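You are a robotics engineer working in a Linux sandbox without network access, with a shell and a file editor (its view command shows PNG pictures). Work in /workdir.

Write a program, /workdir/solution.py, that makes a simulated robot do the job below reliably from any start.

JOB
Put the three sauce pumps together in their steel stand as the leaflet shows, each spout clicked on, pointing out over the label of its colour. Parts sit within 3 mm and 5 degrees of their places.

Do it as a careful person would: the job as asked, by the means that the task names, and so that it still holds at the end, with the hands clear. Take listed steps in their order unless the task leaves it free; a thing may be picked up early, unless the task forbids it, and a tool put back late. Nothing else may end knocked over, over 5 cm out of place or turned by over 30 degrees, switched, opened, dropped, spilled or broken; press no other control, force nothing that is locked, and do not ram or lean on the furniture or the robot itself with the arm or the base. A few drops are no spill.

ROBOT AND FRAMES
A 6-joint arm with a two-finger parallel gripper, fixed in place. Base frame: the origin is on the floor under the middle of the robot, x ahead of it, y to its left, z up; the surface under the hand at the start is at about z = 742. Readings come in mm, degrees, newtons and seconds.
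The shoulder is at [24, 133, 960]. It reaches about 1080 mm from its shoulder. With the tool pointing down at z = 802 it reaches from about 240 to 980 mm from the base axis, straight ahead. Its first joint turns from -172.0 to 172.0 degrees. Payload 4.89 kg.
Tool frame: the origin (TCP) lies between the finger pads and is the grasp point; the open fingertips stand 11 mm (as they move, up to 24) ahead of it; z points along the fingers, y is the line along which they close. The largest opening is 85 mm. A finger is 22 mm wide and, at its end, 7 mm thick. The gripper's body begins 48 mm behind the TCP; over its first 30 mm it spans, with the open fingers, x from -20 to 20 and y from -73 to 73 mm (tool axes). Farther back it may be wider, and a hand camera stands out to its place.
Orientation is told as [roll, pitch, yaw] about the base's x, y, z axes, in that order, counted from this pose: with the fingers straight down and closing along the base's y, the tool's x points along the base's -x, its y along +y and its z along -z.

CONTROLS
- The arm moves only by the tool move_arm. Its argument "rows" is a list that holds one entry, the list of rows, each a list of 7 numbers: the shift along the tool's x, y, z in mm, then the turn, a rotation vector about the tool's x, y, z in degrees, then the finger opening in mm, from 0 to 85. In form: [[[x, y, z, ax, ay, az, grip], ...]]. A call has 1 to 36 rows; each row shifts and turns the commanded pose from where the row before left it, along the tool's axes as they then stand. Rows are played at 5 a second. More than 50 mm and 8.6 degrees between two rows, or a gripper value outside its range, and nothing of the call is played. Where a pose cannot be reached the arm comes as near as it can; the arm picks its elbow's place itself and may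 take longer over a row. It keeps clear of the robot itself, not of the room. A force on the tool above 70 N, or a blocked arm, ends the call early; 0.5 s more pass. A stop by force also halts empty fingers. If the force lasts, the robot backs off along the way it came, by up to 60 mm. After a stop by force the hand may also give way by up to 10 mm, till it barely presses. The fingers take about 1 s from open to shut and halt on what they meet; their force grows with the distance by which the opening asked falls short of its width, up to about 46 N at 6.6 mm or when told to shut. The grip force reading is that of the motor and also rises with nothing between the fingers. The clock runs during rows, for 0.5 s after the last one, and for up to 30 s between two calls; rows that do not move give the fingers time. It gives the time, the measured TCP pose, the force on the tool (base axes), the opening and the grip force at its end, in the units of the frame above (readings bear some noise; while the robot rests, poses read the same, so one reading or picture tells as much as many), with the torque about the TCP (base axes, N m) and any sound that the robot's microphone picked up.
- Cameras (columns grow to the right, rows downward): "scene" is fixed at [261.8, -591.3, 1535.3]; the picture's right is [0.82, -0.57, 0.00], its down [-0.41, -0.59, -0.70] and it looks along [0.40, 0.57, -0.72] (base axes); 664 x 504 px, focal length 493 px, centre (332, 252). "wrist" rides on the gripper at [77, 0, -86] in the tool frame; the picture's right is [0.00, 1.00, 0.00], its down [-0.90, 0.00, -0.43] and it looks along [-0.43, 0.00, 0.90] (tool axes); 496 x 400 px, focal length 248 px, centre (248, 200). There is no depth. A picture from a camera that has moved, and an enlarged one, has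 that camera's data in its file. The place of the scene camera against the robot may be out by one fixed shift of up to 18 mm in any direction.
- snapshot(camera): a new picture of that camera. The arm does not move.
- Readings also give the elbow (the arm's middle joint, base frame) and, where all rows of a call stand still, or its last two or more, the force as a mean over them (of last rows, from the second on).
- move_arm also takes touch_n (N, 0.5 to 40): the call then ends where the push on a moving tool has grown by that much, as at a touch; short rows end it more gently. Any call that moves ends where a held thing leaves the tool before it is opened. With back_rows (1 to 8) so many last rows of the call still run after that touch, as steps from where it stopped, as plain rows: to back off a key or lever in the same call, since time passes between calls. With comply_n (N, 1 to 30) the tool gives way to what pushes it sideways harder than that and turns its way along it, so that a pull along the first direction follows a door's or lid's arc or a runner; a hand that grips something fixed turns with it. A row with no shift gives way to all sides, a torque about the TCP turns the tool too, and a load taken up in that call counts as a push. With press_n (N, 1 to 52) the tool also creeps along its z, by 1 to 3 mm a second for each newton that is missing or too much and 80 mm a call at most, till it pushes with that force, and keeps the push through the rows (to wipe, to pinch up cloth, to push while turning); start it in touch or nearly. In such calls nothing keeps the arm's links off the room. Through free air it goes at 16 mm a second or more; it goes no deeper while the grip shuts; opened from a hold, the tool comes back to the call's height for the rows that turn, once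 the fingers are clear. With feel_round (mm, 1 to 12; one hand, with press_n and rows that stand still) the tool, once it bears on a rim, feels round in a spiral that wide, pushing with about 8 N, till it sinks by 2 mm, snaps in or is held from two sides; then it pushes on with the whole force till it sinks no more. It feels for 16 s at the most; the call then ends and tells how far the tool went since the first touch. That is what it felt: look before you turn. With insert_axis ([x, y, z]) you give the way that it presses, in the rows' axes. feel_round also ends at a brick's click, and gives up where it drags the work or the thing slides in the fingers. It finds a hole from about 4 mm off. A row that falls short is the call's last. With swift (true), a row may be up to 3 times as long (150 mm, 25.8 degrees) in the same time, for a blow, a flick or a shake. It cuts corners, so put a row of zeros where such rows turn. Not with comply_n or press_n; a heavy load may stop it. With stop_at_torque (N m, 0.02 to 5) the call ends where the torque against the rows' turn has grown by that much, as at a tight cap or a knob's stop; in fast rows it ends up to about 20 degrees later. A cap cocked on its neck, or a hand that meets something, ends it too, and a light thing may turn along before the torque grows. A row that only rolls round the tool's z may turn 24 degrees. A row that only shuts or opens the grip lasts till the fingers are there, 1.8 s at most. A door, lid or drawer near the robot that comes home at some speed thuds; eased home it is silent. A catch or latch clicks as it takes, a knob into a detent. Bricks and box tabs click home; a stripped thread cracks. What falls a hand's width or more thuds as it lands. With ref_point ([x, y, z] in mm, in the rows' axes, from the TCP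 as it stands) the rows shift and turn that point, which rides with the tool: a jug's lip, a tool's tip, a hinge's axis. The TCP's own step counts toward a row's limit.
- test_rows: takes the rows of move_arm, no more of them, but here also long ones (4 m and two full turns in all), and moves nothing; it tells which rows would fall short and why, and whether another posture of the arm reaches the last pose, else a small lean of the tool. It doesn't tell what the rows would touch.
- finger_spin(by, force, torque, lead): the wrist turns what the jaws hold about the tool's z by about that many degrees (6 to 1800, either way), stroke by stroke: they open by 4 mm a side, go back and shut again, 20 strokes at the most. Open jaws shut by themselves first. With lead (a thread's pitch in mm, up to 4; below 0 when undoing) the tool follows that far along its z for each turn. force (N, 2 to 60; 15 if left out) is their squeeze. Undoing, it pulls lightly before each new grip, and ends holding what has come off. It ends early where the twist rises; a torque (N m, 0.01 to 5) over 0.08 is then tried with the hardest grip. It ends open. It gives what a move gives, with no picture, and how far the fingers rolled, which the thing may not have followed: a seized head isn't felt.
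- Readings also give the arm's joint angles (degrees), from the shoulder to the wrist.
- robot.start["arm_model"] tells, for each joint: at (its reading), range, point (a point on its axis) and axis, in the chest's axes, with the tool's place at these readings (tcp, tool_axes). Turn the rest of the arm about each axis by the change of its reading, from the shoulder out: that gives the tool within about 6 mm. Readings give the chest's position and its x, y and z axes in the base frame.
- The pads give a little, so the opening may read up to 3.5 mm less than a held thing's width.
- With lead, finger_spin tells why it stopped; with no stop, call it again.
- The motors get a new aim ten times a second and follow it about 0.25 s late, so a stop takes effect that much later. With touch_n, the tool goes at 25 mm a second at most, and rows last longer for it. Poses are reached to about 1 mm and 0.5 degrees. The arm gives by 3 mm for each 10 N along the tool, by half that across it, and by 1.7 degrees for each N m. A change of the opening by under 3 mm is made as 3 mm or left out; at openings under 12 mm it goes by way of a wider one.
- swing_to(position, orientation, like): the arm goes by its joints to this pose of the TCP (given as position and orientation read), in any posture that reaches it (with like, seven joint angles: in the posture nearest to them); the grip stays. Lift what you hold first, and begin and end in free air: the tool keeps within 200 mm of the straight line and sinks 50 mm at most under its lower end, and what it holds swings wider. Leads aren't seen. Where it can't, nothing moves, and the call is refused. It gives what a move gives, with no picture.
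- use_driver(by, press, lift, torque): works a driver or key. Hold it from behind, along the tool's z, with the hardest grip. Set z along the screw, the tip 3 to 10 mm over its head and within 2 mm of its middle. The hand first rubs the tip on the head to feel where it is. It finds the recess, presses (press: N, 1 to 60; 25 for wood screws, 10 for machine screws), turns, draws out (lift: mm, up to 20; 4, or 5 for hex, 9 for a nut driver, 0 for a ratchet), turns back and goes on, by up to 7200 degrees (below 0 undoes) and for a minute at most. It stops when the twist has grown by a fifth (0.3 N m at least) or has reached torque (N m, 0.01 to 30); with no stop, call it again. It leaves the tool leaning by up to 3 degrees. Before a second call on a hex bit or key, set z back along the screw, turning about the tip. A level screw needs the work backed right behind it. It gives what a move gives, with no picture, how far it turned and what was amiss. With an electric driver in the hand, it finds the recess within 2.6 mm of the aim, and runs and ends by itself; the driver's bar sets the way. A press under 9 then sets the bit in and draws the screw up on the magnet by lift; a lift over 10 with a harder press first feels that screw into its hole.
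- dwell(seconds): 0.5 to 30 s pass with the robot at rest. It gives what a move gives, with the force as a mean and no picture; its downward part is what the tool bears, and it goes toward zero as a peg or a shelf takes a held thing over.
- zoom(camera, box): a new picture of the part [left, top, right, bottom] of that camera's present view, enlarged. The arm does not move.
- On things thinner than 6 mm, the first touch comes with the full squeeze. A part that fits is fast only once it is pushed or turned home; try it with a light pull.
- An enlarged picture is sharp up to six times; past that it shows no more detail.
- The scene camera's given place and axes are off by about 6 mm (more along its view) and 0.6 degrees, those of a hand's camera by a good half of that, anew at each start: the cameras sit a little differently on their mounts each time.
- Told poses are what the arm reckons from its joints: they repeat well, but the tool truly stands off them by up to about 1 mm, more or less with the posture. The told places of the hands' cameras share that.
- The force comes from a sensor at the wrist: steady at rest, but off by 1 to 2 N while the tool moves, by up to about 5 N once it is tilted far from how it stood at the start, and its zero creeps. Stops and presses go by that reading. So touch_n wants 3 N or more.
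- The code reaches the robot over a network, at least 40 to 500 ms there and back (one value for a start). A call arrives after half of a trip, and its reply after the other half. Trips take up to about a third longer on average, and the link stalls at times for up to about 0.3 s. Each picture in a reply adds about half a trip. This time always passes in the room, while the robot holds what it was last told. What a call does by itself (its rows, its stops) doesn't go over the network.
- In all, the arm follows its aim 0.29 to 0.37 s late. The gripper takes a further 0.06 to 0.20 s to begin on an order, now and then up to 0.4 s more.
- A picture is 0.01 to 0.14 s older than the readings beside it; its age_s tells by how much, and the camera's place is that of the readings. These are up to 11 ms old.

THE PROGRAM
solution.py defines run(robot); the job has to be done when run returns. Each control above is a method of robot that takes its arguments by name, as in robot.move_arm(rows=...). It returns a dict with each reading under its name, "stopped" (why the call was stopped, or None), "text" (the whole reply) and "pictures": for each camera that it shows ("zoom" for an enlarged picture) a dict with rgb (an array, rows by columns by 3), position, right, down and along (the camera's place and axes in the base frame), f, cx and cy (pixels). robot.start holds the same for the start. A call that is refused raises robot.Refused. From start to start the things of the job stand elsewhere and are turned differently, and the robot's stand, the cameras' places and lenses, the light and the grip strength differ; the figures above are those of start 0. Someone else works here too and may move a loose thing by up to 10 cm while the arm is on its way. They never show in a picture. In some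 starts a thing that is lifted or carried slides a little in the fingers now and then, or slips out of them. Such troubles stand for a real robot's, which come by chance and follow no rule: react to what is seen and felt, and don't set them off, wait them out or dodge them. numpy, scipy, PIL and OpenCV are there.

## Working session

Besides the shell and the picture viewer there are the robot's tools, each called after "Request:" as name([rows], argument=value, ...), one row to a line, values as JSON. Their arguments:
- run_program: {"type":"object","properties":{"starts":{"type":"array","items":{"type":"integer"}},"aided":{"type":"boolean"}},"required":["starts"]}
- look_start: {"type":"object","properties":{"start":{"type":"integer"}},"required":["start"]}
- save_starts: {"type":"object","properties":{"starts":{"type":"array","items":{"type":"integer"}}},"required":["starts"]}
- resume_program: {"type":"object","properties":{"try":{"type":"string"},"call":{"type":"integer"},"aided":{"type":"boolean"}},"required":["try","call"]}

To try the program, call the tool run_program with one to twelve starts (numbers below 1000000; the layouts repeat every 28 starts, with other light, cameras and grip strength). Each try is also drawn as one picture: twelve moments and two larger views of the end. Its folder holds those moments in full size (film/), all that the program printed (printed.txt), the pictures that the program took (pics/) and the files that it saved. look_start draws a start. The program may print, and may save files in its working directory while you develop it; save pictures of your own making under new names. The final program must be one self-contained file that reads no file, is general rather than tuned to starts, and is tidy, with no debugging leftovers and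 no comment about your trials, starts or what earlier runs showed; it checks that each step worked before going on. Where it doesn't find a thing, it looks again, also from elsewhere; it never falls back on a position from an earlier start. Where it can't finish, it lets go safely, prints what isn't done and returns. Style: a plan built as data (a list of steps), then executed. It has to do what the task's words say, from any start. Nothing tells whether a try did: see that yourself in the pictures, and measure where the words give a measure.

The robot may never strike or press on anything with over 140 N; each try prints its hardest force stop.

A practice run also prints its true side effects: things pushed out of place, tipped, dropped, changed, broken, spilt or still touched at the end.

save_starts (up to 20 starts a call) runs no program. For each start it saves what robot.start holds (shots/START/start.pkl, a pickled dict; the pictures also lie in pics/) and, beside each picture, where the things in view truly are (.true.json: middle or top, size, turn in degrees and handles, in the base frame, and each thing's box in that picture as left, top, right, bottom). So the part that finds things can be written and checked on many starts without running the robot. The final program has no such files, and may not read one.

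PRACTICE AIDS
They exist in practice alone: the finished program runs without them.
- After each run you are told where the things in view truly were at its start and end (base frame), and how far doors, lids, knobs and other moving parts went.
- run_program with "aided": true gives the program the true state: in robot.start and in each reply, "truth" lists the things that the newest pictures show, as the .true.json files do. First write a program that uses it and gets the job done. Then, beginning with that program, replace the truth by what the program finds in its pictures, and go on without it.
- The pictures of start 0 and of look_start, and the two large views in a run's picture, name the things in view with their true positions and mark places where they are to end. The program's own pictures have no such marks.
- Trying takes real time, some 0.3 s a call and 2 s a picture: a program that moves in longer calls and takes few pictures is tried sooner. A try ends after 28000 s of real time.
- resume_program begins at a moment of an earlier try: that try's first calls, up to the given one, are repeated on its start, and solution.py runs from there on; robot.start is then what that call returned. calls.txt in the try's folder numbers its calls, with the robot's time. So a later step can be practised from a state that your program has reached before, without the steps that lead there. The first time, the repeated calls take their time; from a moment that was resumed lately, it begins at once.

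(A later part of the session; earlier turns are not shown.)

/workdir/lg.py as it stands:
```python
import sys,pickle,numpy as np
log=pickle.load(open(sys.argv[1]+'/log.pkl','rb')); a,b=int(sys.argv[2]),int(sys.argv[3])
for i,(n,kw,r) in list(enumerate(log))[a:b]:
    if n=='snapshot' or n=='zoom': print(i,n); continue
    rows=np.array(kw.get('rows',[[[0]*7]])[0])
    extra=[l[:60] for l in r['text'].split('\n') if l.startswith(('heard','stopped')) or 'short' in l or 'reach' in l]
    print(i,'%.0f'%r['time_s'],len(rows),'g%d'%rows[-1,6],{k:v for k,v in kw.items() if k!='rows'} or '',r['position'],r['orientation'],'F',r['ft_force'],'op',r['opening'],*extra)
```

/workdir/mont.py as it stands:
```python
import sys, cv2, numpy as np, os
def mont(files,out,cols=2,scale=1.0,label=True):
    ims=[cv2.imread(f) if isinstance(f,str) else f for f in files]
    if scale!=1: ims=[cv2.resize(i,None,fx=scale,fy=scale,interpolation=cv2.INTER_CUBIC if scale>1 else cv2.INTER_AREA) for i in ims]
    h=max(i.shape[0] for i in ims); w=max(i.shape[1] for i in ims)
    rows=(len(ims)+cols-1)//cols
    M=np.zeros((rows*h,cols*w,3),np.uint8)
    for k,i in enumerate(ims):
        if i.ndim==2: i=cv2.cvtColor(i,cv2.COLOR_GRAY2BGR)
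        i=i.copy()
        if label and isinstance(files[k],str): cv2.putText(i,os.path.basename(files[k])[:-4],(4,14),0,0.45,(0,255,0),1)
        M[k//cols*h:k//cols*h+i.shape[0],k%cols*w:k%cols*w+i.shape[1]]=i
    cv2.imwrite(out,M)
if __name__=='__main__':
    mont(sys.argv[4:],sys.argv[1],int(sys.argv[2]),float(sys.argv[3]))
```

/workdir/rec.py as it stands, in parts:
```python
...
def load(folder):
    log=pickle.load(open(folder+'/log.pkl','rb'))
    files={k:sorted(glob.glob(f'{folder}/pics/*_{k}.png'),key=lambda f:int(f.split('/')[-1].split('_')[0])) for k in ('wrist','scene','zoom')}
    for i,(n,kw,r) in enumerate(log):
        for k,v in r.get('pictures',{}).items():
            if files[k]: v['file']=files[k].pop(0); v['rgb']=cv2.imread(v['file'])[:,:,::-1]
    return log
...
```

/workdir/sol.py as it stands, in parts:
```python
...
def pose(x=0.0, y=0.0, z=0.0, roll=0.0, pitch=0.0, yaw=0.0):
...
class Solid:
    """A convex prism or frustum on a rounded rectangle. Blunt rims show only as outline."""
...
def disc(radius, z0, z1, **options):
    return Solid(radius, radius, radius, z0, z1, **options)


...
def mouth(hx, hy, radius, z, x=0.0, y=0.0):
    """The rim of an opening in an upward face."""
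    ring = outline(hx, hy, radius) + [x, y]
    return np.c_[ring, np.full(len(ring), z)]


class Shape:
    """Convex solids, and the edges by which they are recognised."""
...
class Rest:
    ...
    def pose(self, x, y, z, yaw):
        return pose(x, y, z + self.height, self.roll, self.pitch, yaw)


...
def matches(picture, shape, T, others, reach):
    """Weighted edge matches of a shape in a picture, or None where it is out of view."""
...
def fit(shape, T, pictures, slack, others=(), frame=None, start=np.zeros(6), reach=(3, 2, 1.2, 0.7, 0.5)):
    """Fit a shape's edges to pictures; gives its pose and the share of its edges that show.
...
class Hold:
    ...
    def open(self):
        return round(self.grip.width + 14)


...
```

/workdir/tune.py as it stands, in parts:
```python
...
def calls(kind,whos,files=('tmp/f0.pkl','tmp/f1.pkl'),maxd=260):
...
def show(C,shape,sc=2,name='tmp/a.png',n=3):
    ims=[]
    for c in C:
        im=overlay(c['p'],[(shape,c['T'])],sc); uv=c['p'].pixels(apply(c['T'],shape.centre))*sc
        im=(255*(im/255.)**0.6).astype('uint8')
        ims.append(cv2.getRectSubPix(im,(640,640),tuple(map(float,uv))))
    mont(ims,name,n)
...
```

View /workdir/tmp/a.png

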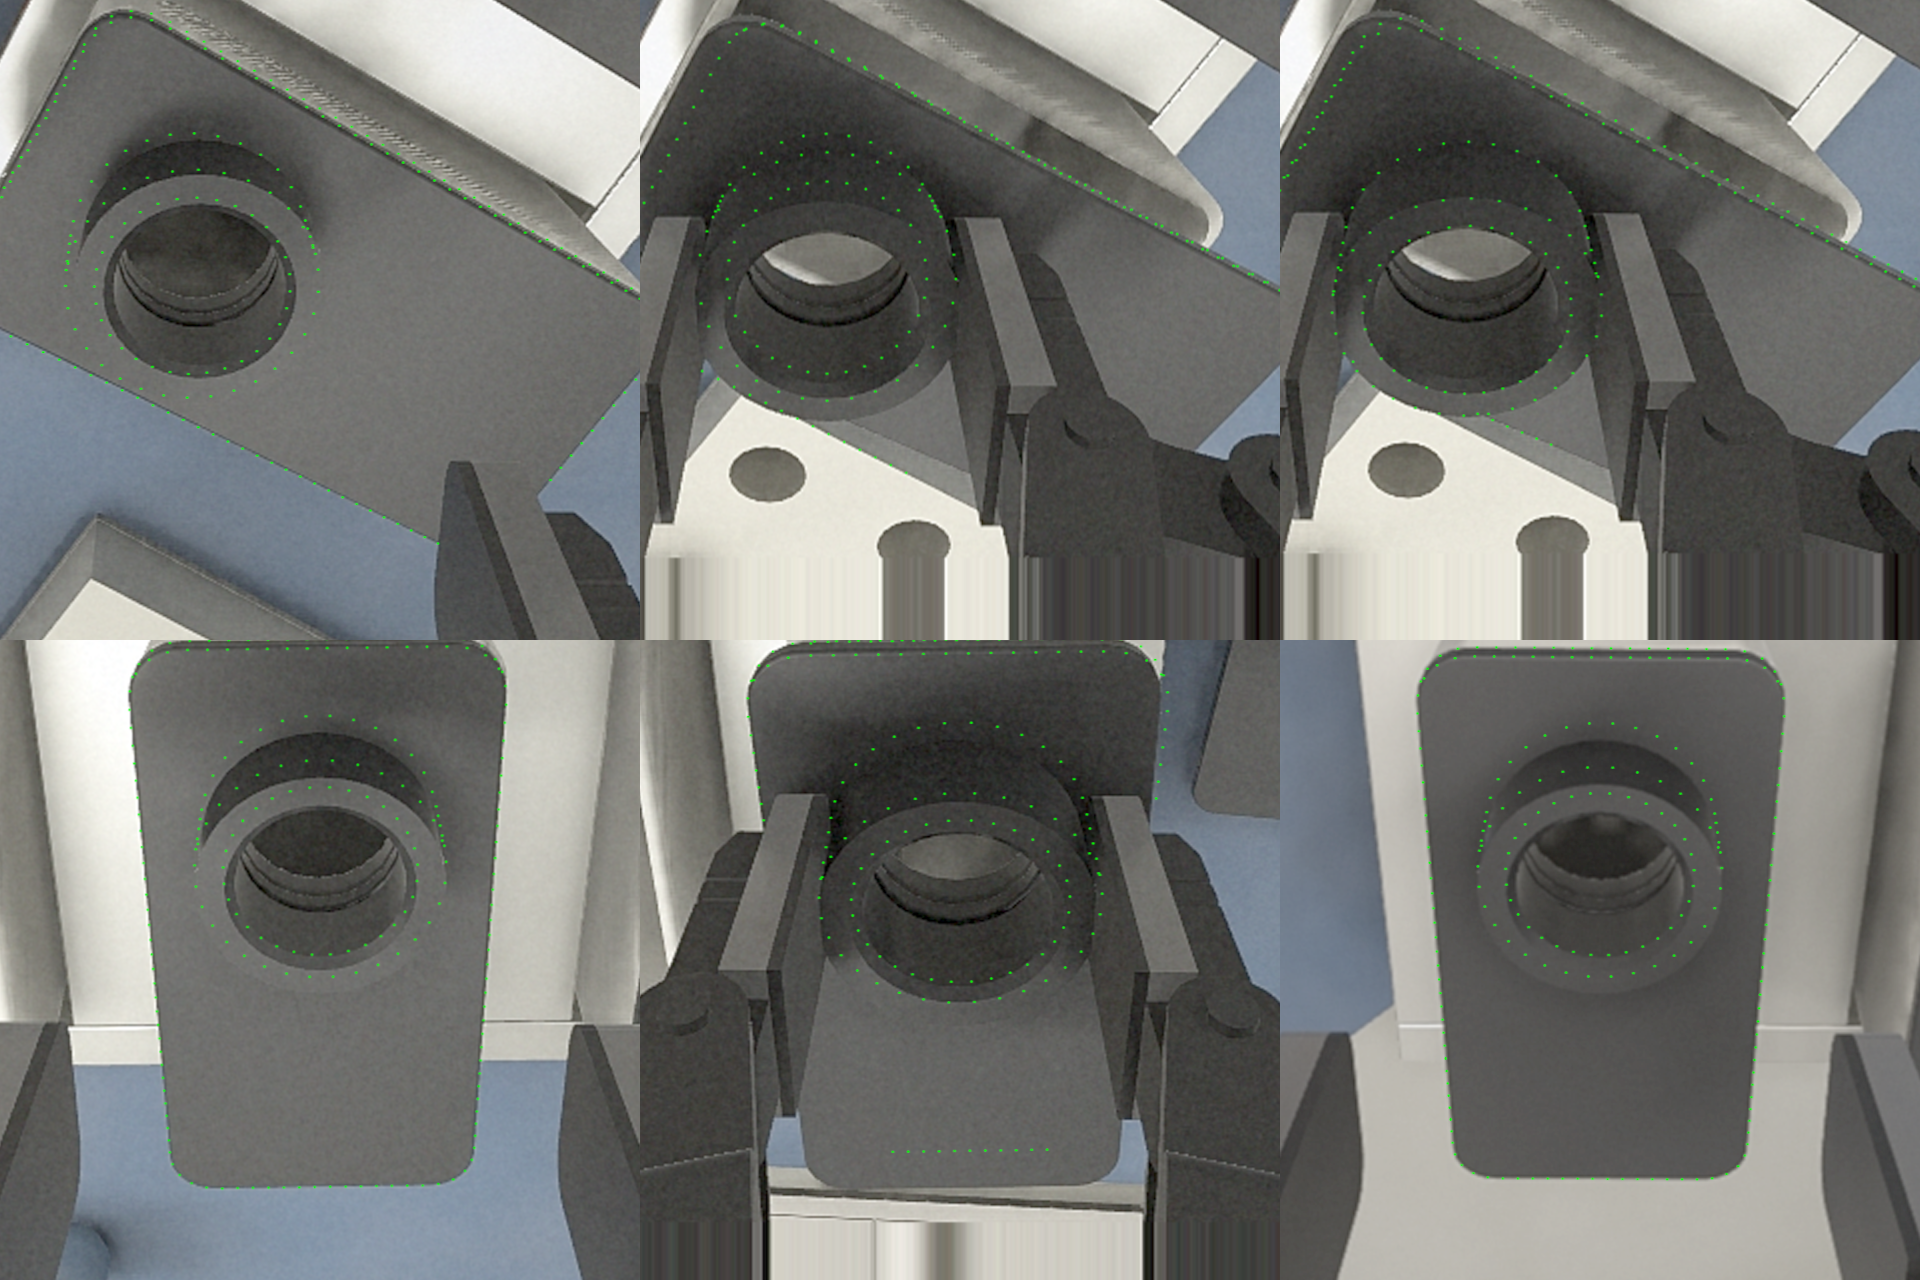

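```bash
cd /workdir; cat > opt.py <<'E'
from tune import *
def optimise(make,par,C,steps=(0.8,0.4,0.2),slack=[3,3,0.7,1.5,1.5,3],fixed=()):
    def ev(par,keep=False):
        sh=make(**par); tot=[]
        for c in C:
            T,s=fit(sh,c['T'],[c['p']],slack,c['o'],reach=(2,1.2,.7,.5) if keep else (1,.6,.5))
            m=matches(c['p'],sh,T,c['o'],0.7)
            if keep: c['T']=T; c['score']=s
            if m is None: continue
            pts,off,outw,w,sup=m
            tot.append((sup/(1+(off/0.3)**2)).mean())
        return np.mean(tot)
    ev(par,True); best=ev(par); print('start',round(best,3),np.mean([c['score'] for c in C]).round(3))
    for st in steps:
        for k in par:
            if k in fixed: continue
            for sg in (1,-1):
                moved=False
                while True:
                    q=dict(par); q[k]=round(q[k]+sg*st,2); v=ev(q)
                    if v>best+0.0005: best,par,moved=v,q,True
                    else: break
                if moved: break
        ev(par,True); best=ev(par)
        print(st,round(best,3),np.mean([c['score'] for c in C]).round(3),par,flush=True)
    return par
E
cat > o1.py <<'E'
from opt import *
def lid(off,cr,mr,hx,hy,r,z0,z1,top,mz):
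    return Shape([Solid(25.2, 51, 5, 0, z0, at=pose(y=off)),Solid(hx,hy,r,z0,z1,at=pose(y=off)),disc(cr,z1,top)],[mouth(mr,mr,mr,top)])
C=calls('lid',['sits','examine'],maxd=230); print(len(C))
for c in C: c['T']=c['T']@pose(y=2.2)
par=optimise(lid,dict(off=22.8,cr=19,mr=14.7,hx=28.9,hy=54.8,r=8,z0=7,z1=11,top=27,mz=0),C,fixed=('top','mz'))
show([c for c in C if c['who']=='sits'][:6],lid(**par),2)
E
time python o1.py
```

```text
21
start 0.603 0.742
0.8 0.676 0.787 {'off': 22.0, 'cr': 19, 'mr': 14.7, 'hx': 28.9, 'hy': 54.8, 'r': 8, 'z0': 7, 'z1': 11, 'top': 27, 'mz': 0}
0.4 0.679 0.792 {'off': 22.0, 'cr': 19, 'mr': 14.7, 'hx': 28.9, 'hy': 54.8, 'r': 7.6, 'z0': 7, 'z1': 11, 'top': 27, 'mz': 0}
0.2 0.697 0.795 {'off': 22.2, 'cr': 19, 'mr': 14.5, 'hx': 28.9, 'hy': 54.8, 'r': 7.6, 'z0': 6.6, 'z1': 10.8, 'top': 27, 'mz': 0}
real	0m22.576s
user	0m21.626s
sys	0m0.383s
```

View /workdir/tmp/a.png

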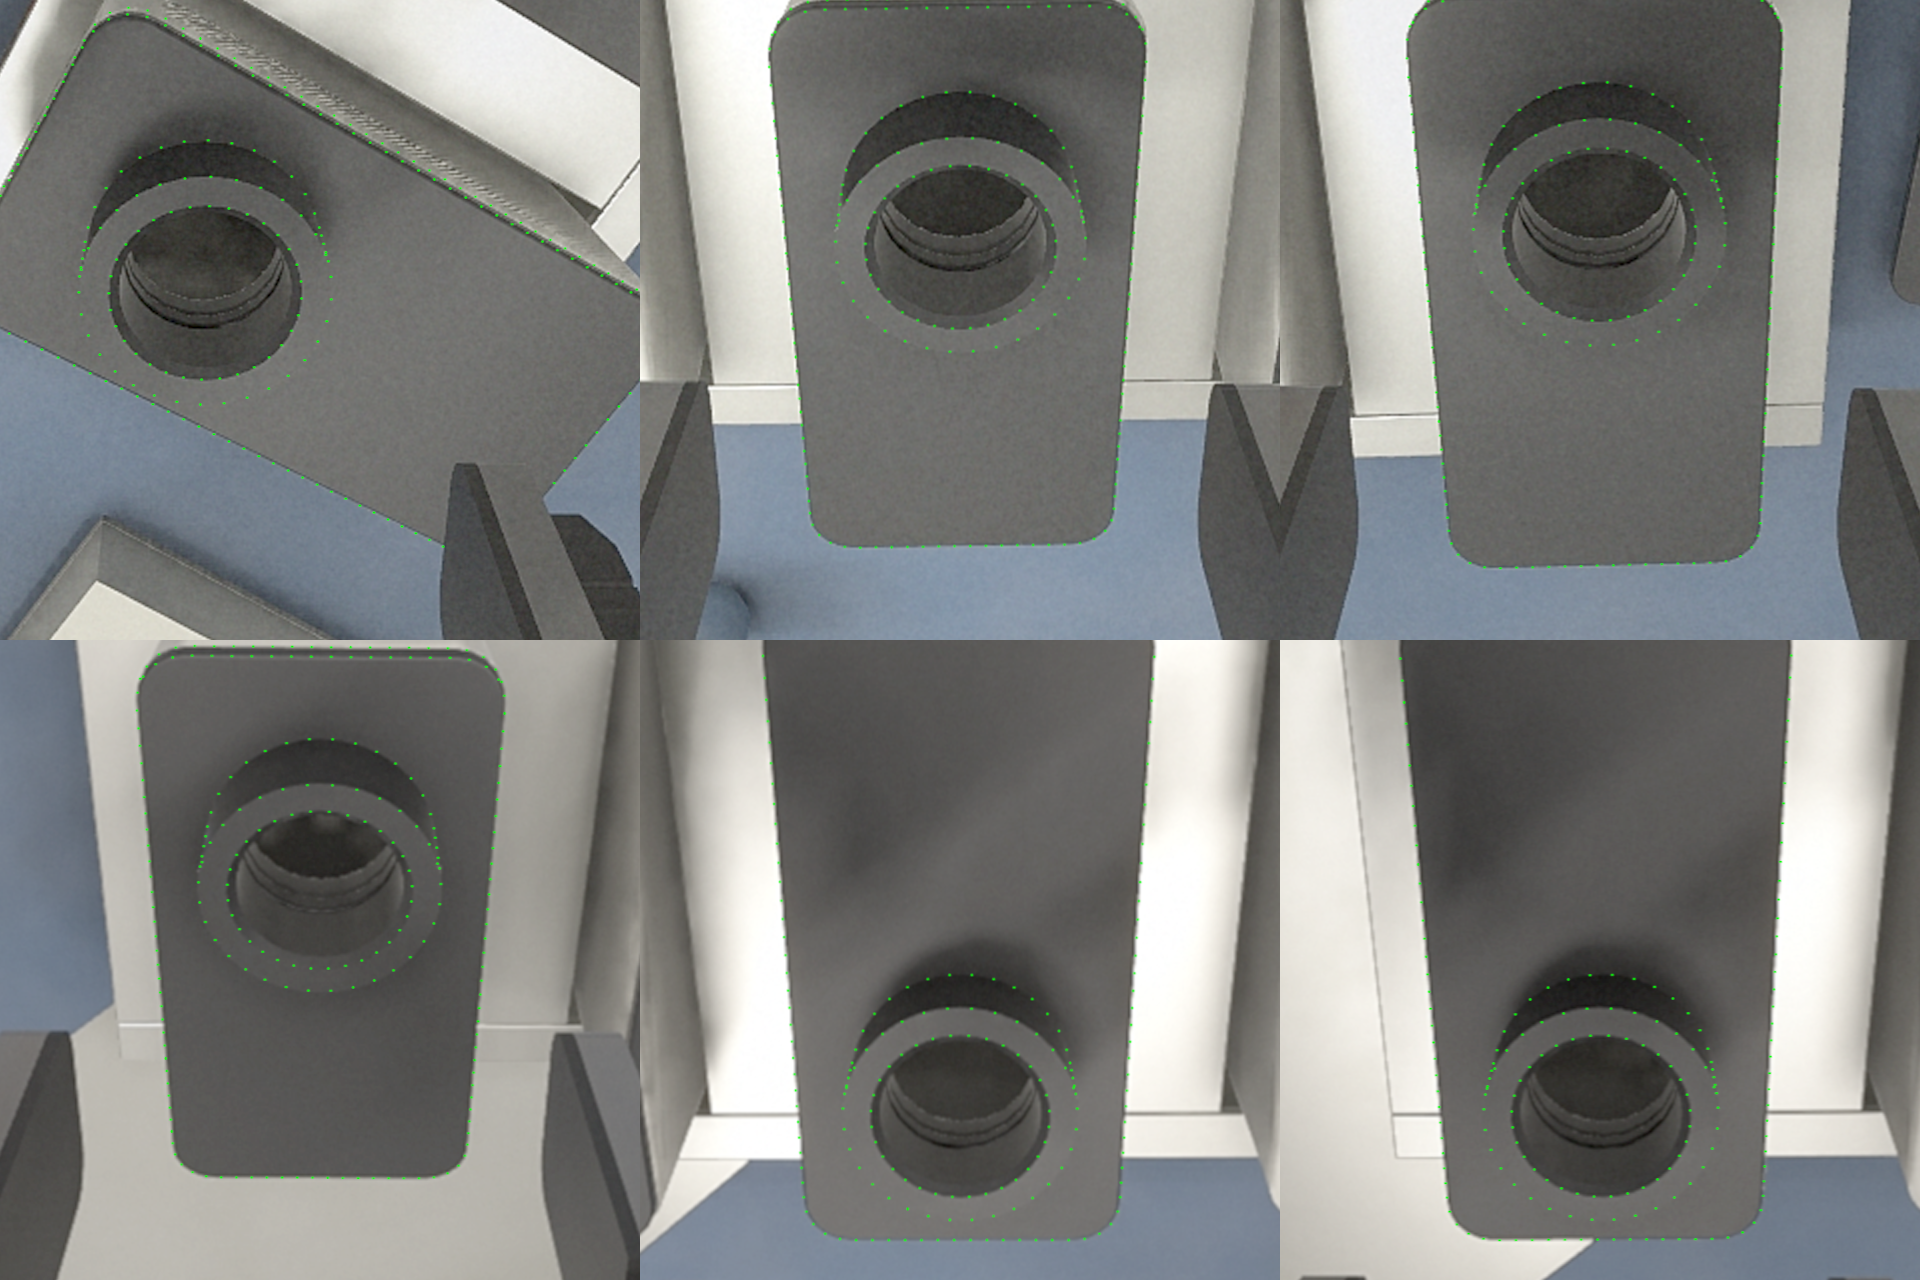

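```bash
cd /workdir; cat > o2.py <<'E'
from opt import *
which=sys.argv[1]
if which=='stand':
    def mk(hx,hy,mx,my,pitch,h,foot): return Shape([box(-hx,hx,-hy,hy,foot,h)],[mouth(mx,my,0,h,x) for x in (-pitch,0,pitch)],spacing=6)
    par=dict(hx=135,hy=65.8,mx=28.6,my=54.4,pitch=86,h=50,foot=0); C=calls('stand',['measure_seat'],maxd=400)[::2]; fx=('h',)
if which=='pot':
    def mk(hx,hy,r,ins,wall,mr): return Shape([Solid(hx,hy,r,0,90,inset=(ins,0))],[mouth(hx-wall,hy-wall,mr,90)])
    par=dict(hx=29,hy=54.8,r=8,ins=2.7,wall=2.55,mr=5.5); C=calls('pot',['sits','examine','attempt'],maxd=250); fx=()
if which=='barrel':
    def mk(r,ch,fr,fz,m1,m2,mz): return Shape([disc(r,0,4,inset=(ch,0),blunt=(False,True)),disc(r,4,fz,blunt=(True,False)),disc(fr,fz,109)],[mouth(m1,m1,m1,109),mouth(m2,m2,m2,mz)])
    par=dict(r=12.5,ch=2.5,fr=18,fz=94,m1=11.5,m2=9.5,mz=107); C=calls('barrel',['sits','examine','attempt'],maxd=290); fx=()
if which=='plunger':
    def mk(r,z1,cr,z2,sr,z3,dr,z4,tr,ti,tz): return Shape([disc(r,0,3,inset=(2,0),blunt=(False,True)),disc(r,3,z1,blunt=(True,False)),disc(cr,z1,z2),disc(sr,z2,z3,shows=False),disc(dr,z3,z4),disc(tr,z4,tz),disc(tr,tz,106,inset=(0,ti))])
    par=dict(r=9,z1=60,cr=13,z2=72,sr=7.5,z3=91,dr=9,z4=94,tr=5,ti=1.4,tz=104.4); C=calls('plunger',['sits','examine','attempt'],maxd=270); fx=('sr',)
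if which=='spout':
    def mk(r,z1,z2,i1,i2,nr,nl,nz,tl,ta): return Shape([disc(r,0,z1,blunt=(False,True)),disc(r,z1,z2,inset=(0,i1),blunt=(True,True)),disc(r-i1,z2,28.5,inset=(0,i2),blunt=(True,True)),
        disc(nr,14,nl,at=pose(z=nz,roll=90),blunt=(True,True)),disc(nr,0,tl,at=pose(y=-nl,z=nz,roll=ta*5),blunt=(True,False))],spacing=2.0)
    par=dict(r=16,z1=25,z2=27,i1=2.6,i2=6,nr=4.3,nl=48,nz=19.7,tl=15,ta=28); C=calls('spout',['sits','examine','attempt'],maxd=230); fx=()
print(which,len(C))
par=optimise(mk,par,C,fixed=fx)
show([c for c in C if c['who']!='examine'][:6],mk(**par),2,'tmp/'+which+'.png')
E
(python o2.py stand; python o2.py pot ) > tmp/o1.txt 2>&1 & (python o2.py barrel; python o2.py plunger; python o2.py spout) > tmp/o2.txt 2>&1; wait; cat tmp/o1.txt tmp/o2.txt
```

```text
stand 27
start 0.733 0.771
0.8 0.749 0.788 {'hx': 135, 'hy': 65.8, 'mx': 28.6, 'my': 55.2, 'pitch': 86, 'h': 50, 'foot': 0}
0.4 0.784 0.8 {'hx': 135, 'hy': 65.8, 'mx': 29.0, 'my': 54.8, 'pitch': 86, 'h': 50, 'foot': 0}
0.2 0.794 0.807 {'hx': 135, 'hy': 65.8, 'mx': 29.0, 'my': 55.0, 'pitch': 86.2, 'h': 50, 'foot': 0}
pot 15
start 0.608 0.728
0.8 0.666 0.738 {'hx': 29, 'hy': 54.8, 'r': 7.2, 'ins': 3.5, 'wall': 2.55, 'mr': 5.5}
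0.4 0.675 0.743 {'hx': 29, 'hy': 54.8, 'r': 6.8, 'ins': 3.9, 'wall': 2.55, 'mr': 5.5}
0.2 0.677 0.747 {'hx': 29, 'hy': 54.8, 'r': 7.0, 'ins': 3.7, 'wall': 2.55, 'mr': 5.5}
barrel 31
start 0.674 0.752
0.8 0.703 0.758 {'r': 12.5, 'ch': 3.3, 'fr': 18, 'fz': 94.8, 'm1': 11.5, 'm2': 9.5, 'mz': 107}
0.4 0.704 0.758 {'r': 12.5, 'ch': 3.3, 'fr': 18, 'fz': 94.8, 'm1': 11.5, 'm2': 9.5, 'mz': 107}
0.2 0.719 0.763 {'r': 12.5, 'ch': 3.3, 'fr': 18, 'fz': 94.8, 'm1': 11.3, 'm2': 9.5, 'mz': 107}
plunger 35
start 0.565 0.662
0.8 0.567 0.665 {'r': 9, 'z1': 60, 'cr': 13, 'z2': 72, 'sr': 7.5, 'z3': 91, 'dr': 9, 'z4': 94, 'tr': 5, 'ti': 1.4, 'tz': 104.4}
0.4 0.566 0.666 {'r': 9, 'z1': 60, 'cr': 13, 'z2': 72, 'sr': 7.5, 'z3': 91, 'dr': 9, 'z4': 94, 'tr': 5, 'ti': 1.4, 'tz': 104.4}
0.2 0.566 0.665 {'r': 9, 'z1': 60, 'cr': 13, 'z2': 72, 'sr': 7.5, 'z3': 91.2, 'dr': 9, 'z4': 94, 'tr': 5, 'ti': 1.4, 'tz': 104.4}
spout 23
start 0.641 0.733
0.8 0.651 0.752 {'r': 16, 'z1': 25, 'z2': 27.8, 'i1': 1.8, 'i2': 6, 'nr': 4.3, 'nl': 48, 'nz': 19.7, 'tl': 15, 'ta': 28}
0.4 0.657 0.753 {'r': 16, 'z1': 24.6, 'z2': 27.4, 'i1': 1.4, 'i2': 6, 'nr': 4.3, 'nl': 48, 'nz': 19.7, 'tl': 15, 'ta': 28}
0.2 0.669 0.762 {'r': 16, 'z1': 24.6, 'z2': 26.8, 'i1': 1.2, 'i2': 6, 'nr': 4.3, 'nl': 47.8, 'nz': 19.7, 'tl': 15.2, 'ta': 28}
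```

```bash
cd /workdir; python - <<'E'
import cv2,numpy as np
a=[cv2.resize(cv2.imread(f'tmp/{n}.png'),None,fx=.62,fy=.62,interpolation=cv2.INTER_AREA) for n in ('plunger','spout')]
cv2.imwrite('tmp/a.png',np.vstack(a))
from rec import load
from mont import mont
log=load('runs/016_start1')
ims=[cv2.imread(list(log[i][2]['pictures'].values())[0]['file']) for i in (167,175,177,184,186,193,195,199)]
mont(ims,'tmp/b.png',4)
E
```

```text
(no output)
```

View /workdir/tmp/a.png

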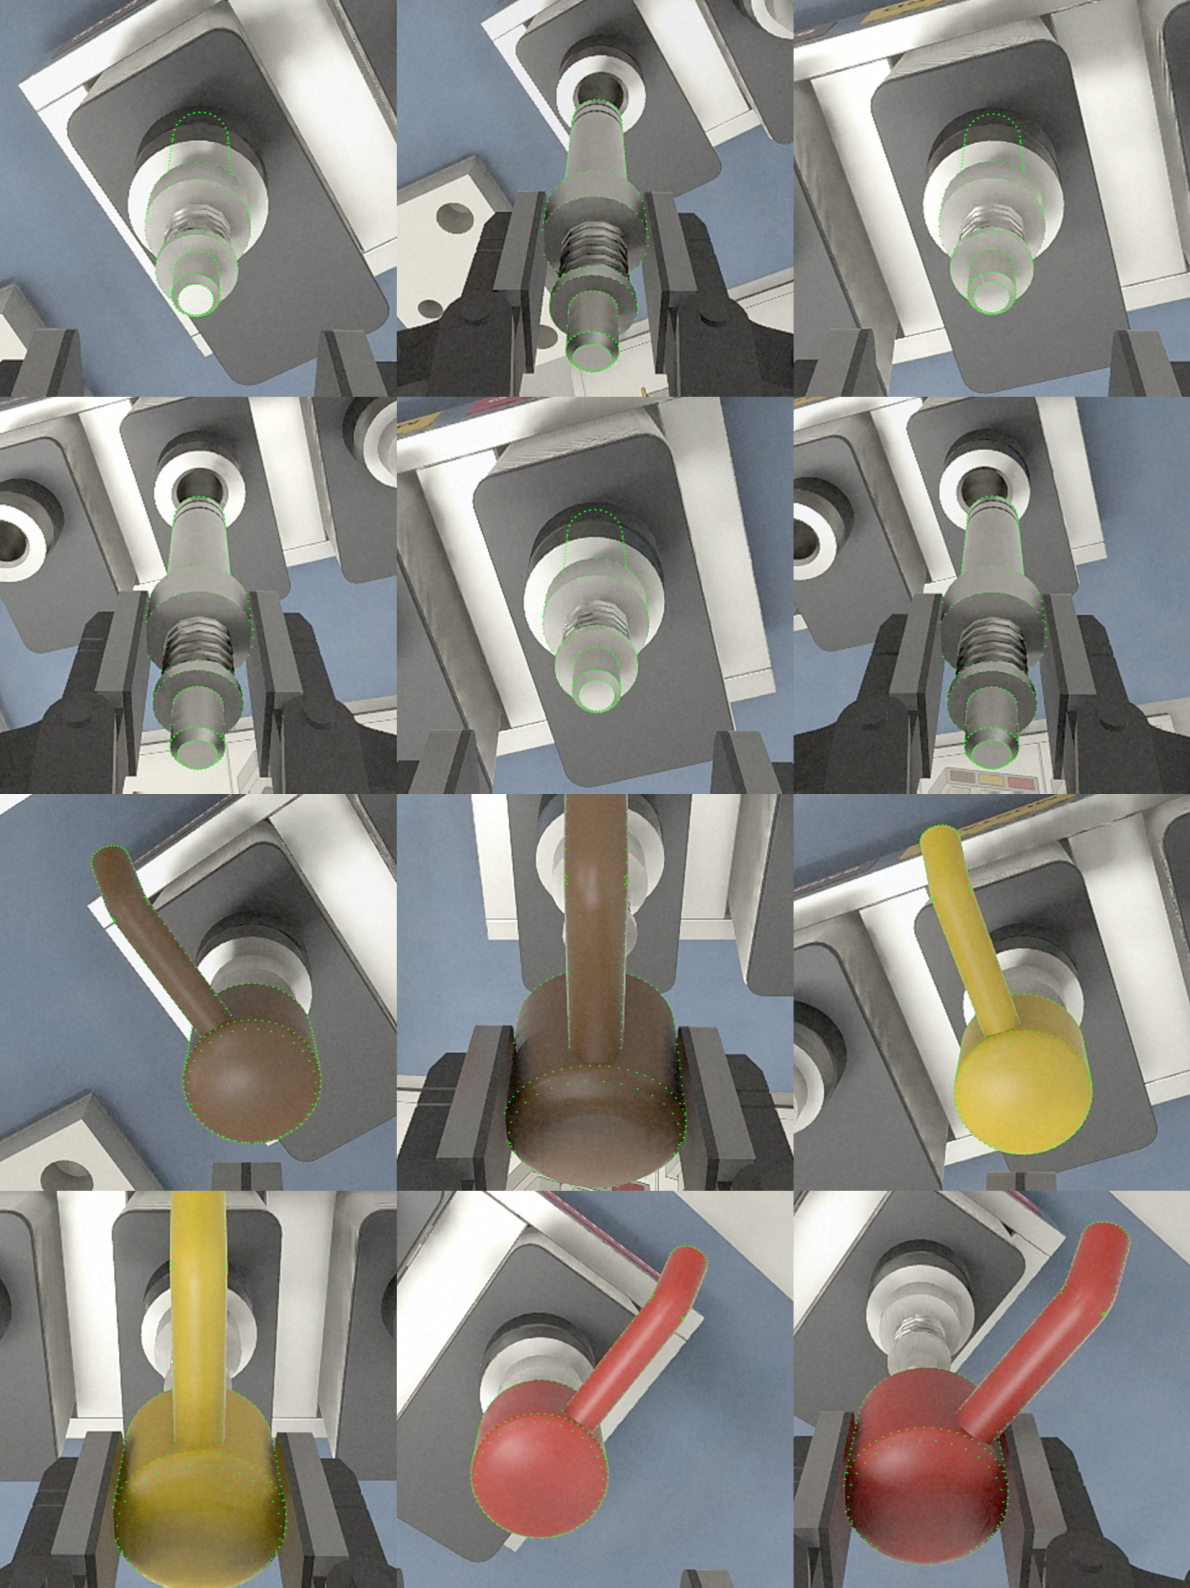

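View /workdir/tmp/b.png

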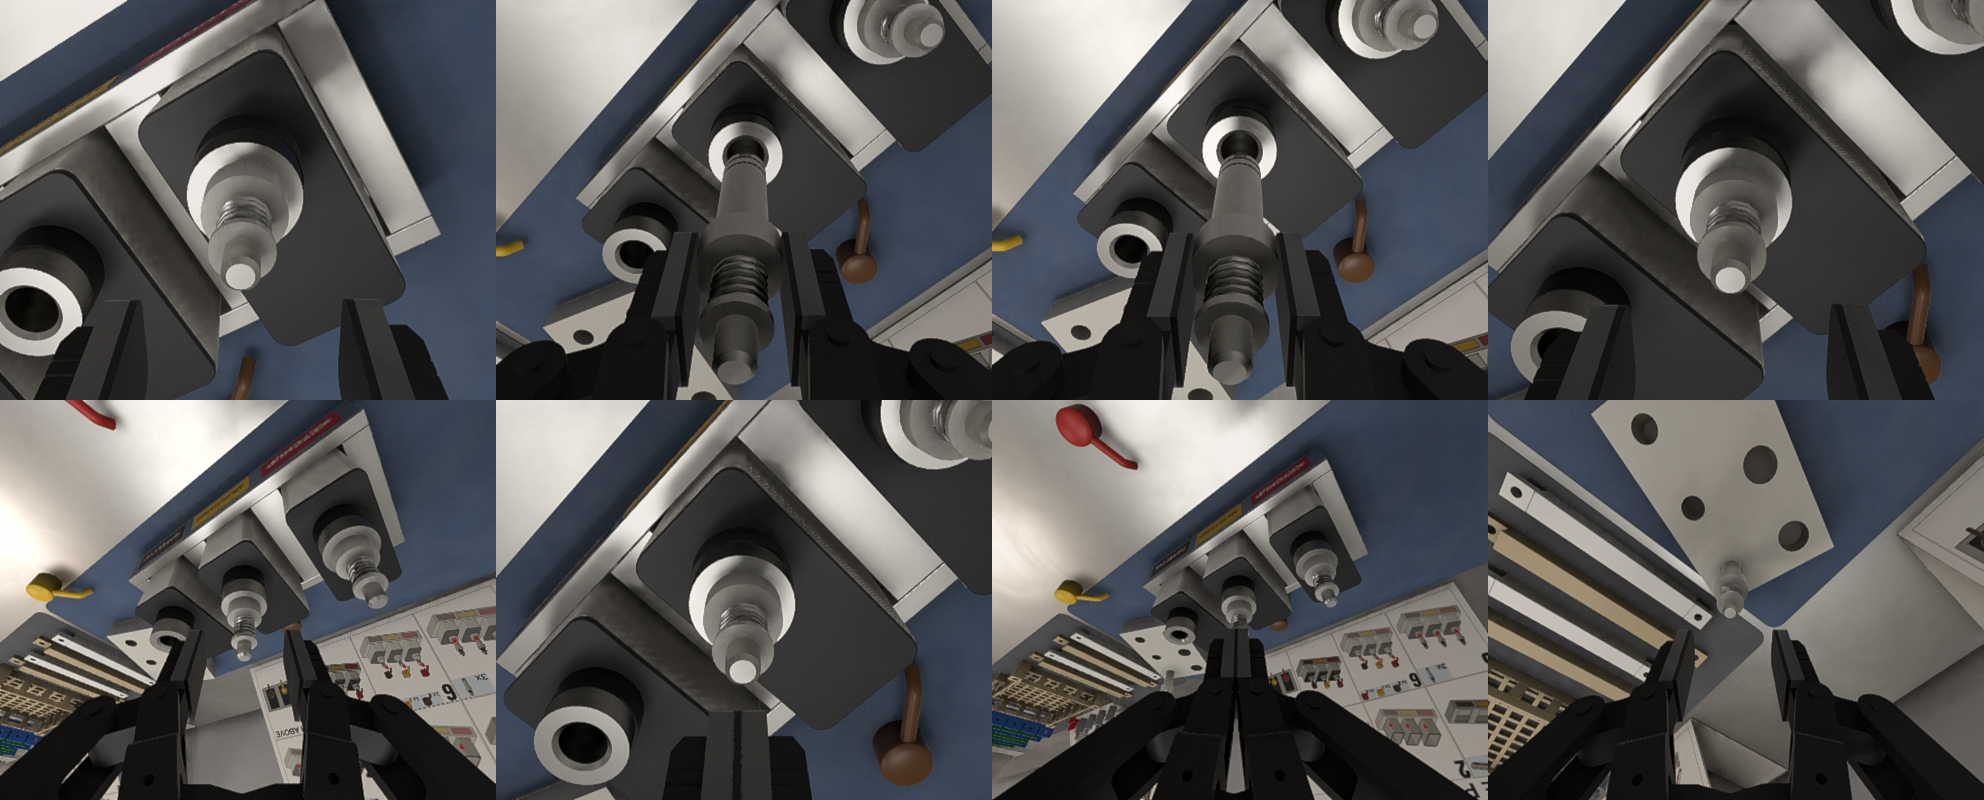

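```bash
cd /workdir; ls -la --time-style=full-iso runs/016_start*/log.pkl | cut -c30-; python - <<'E'
import pickle,numpy as np
log=pickle.load(open('runs/016_start2/log.pkl','rb'))
for i,(n,kw,r) in enumerate(log):
    if r.get('stopped') and 'left' in r['stopped']: print('drop',i)
    if n=='move_arm' and r['opening']<1 and i<150: print('empty',i)
E
python lg.py runs/016_start2 92 102; python lg.py runs/016_start2 143 156
```

```text
214 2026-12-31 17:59:25.827832919 +0000 runs/016_start0/log.pkl
444 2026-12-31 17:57:41.315773904 +0000 runs/016_start1/log.pkl
786 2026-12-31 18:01:57.375107967 +0000 runs/016_start2/log.pkl
empty 98
drop 150
92 208 7 g52  [541.0, 15.4, 940.0] [0.5, -2.1, -41.3] F [-0.5, 0.1, 0.5] op 51.6
93 zoom
94 211 11 g52  [533.3, 371.9, 849.3] [0.4, -0.5, 26.0] F [0.2, 0.0, 0.6] op 51.6
95 snapshot
96 212 3 g52  [532.9, 370.4, 842.6] [0.4, -0.5, 26.0] F [0.3, 0.8, 0.8] op 51.6
97 216 9 g52 {'touch_n': 6} [533.2, 370.8, 778.3] [0.2, -0.8, 26.4] F [-0.1, 0.1, -0.2] op 51.6
98 218 1 g0  [533.6, 370.5, 778.3] [0.2, -0.8, 26.3] F [-0.4, 0.6, -0.2] op 0.0
99 219 1 g40  [533.6, 370.5, 778.3] [0.2, -0.8, 26.3] F [-0.5, 0.6, -0.4] op 40.0
100 222 7 g40  [532.4, 369.7, 848.4] [0.2, -0.8, 26.3] F [0.1, 0.5, -0.2] op 40.0
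101 223 3 g52  [533.3, 370.3, 848.3] [0.2, -0.8, 26.3] F [-0.1, 0.2, -0.2] op 52.0
143 zoom
144 315 13 g39  [943.2, -247.6, 843.6] [0.0, -3.3, -5.1] F [-0.6, 0.6, 0.2] op 38.8
145 snapshot
146 316 3 g39  [945.1, -248.0, 839.0] [0.0, -3.3, -5.1] F [-0.4, 0.1, 0.6] op 38.8
147 320 9 g39 {'touch_n': 6} [949.0, -248.2, 774.6] [0.0, -3.3, -5.1] F [-0.2, 0.5, 0.8] op 38.8
148 322 1 g0  [948.9, -248.2, 774.6] [0.0, -3.3, -5.1] F [-0.3, 0.6, 0.8] op 24.4
149 324 7 g0 {'touch_n': 15} [949.1, -248.1, 809.4] [0.0, -3.3, -5.1] F [0.3, 0.4, -1.3] op 24.4
150 326 29 g0  [898.4, -193.0, 899.6] [-0.1, -3.6, -6.7] F [-0.2, -0.2, -0.1] op 0.0 stopped in row 5: the held thing left the tool; the commande
151 328 1 g40  [898.4, -193.0, 899.3] [-0.1, -3.6, -6.7] F [0.0, -0.3, 0.3] op 40.0
152 330 7 g40  [893.8, -192.2, 969.3] [-0.1, -3.6, -6.7] F [-0.4, 0.3, -0.1] op 40.0
153 332 5 g40  [836.5, -166.4, 983.7] [0.0, 0.5, -24.2] F [0.1, 0.2, 0.4] op 40.0
154 snapshot
155 336 7 g39  [938.0, -239.3, 843.6] [0.0, -3.5, -3.9] F [-0.2, 0.0, 0.7] op 40.0
```

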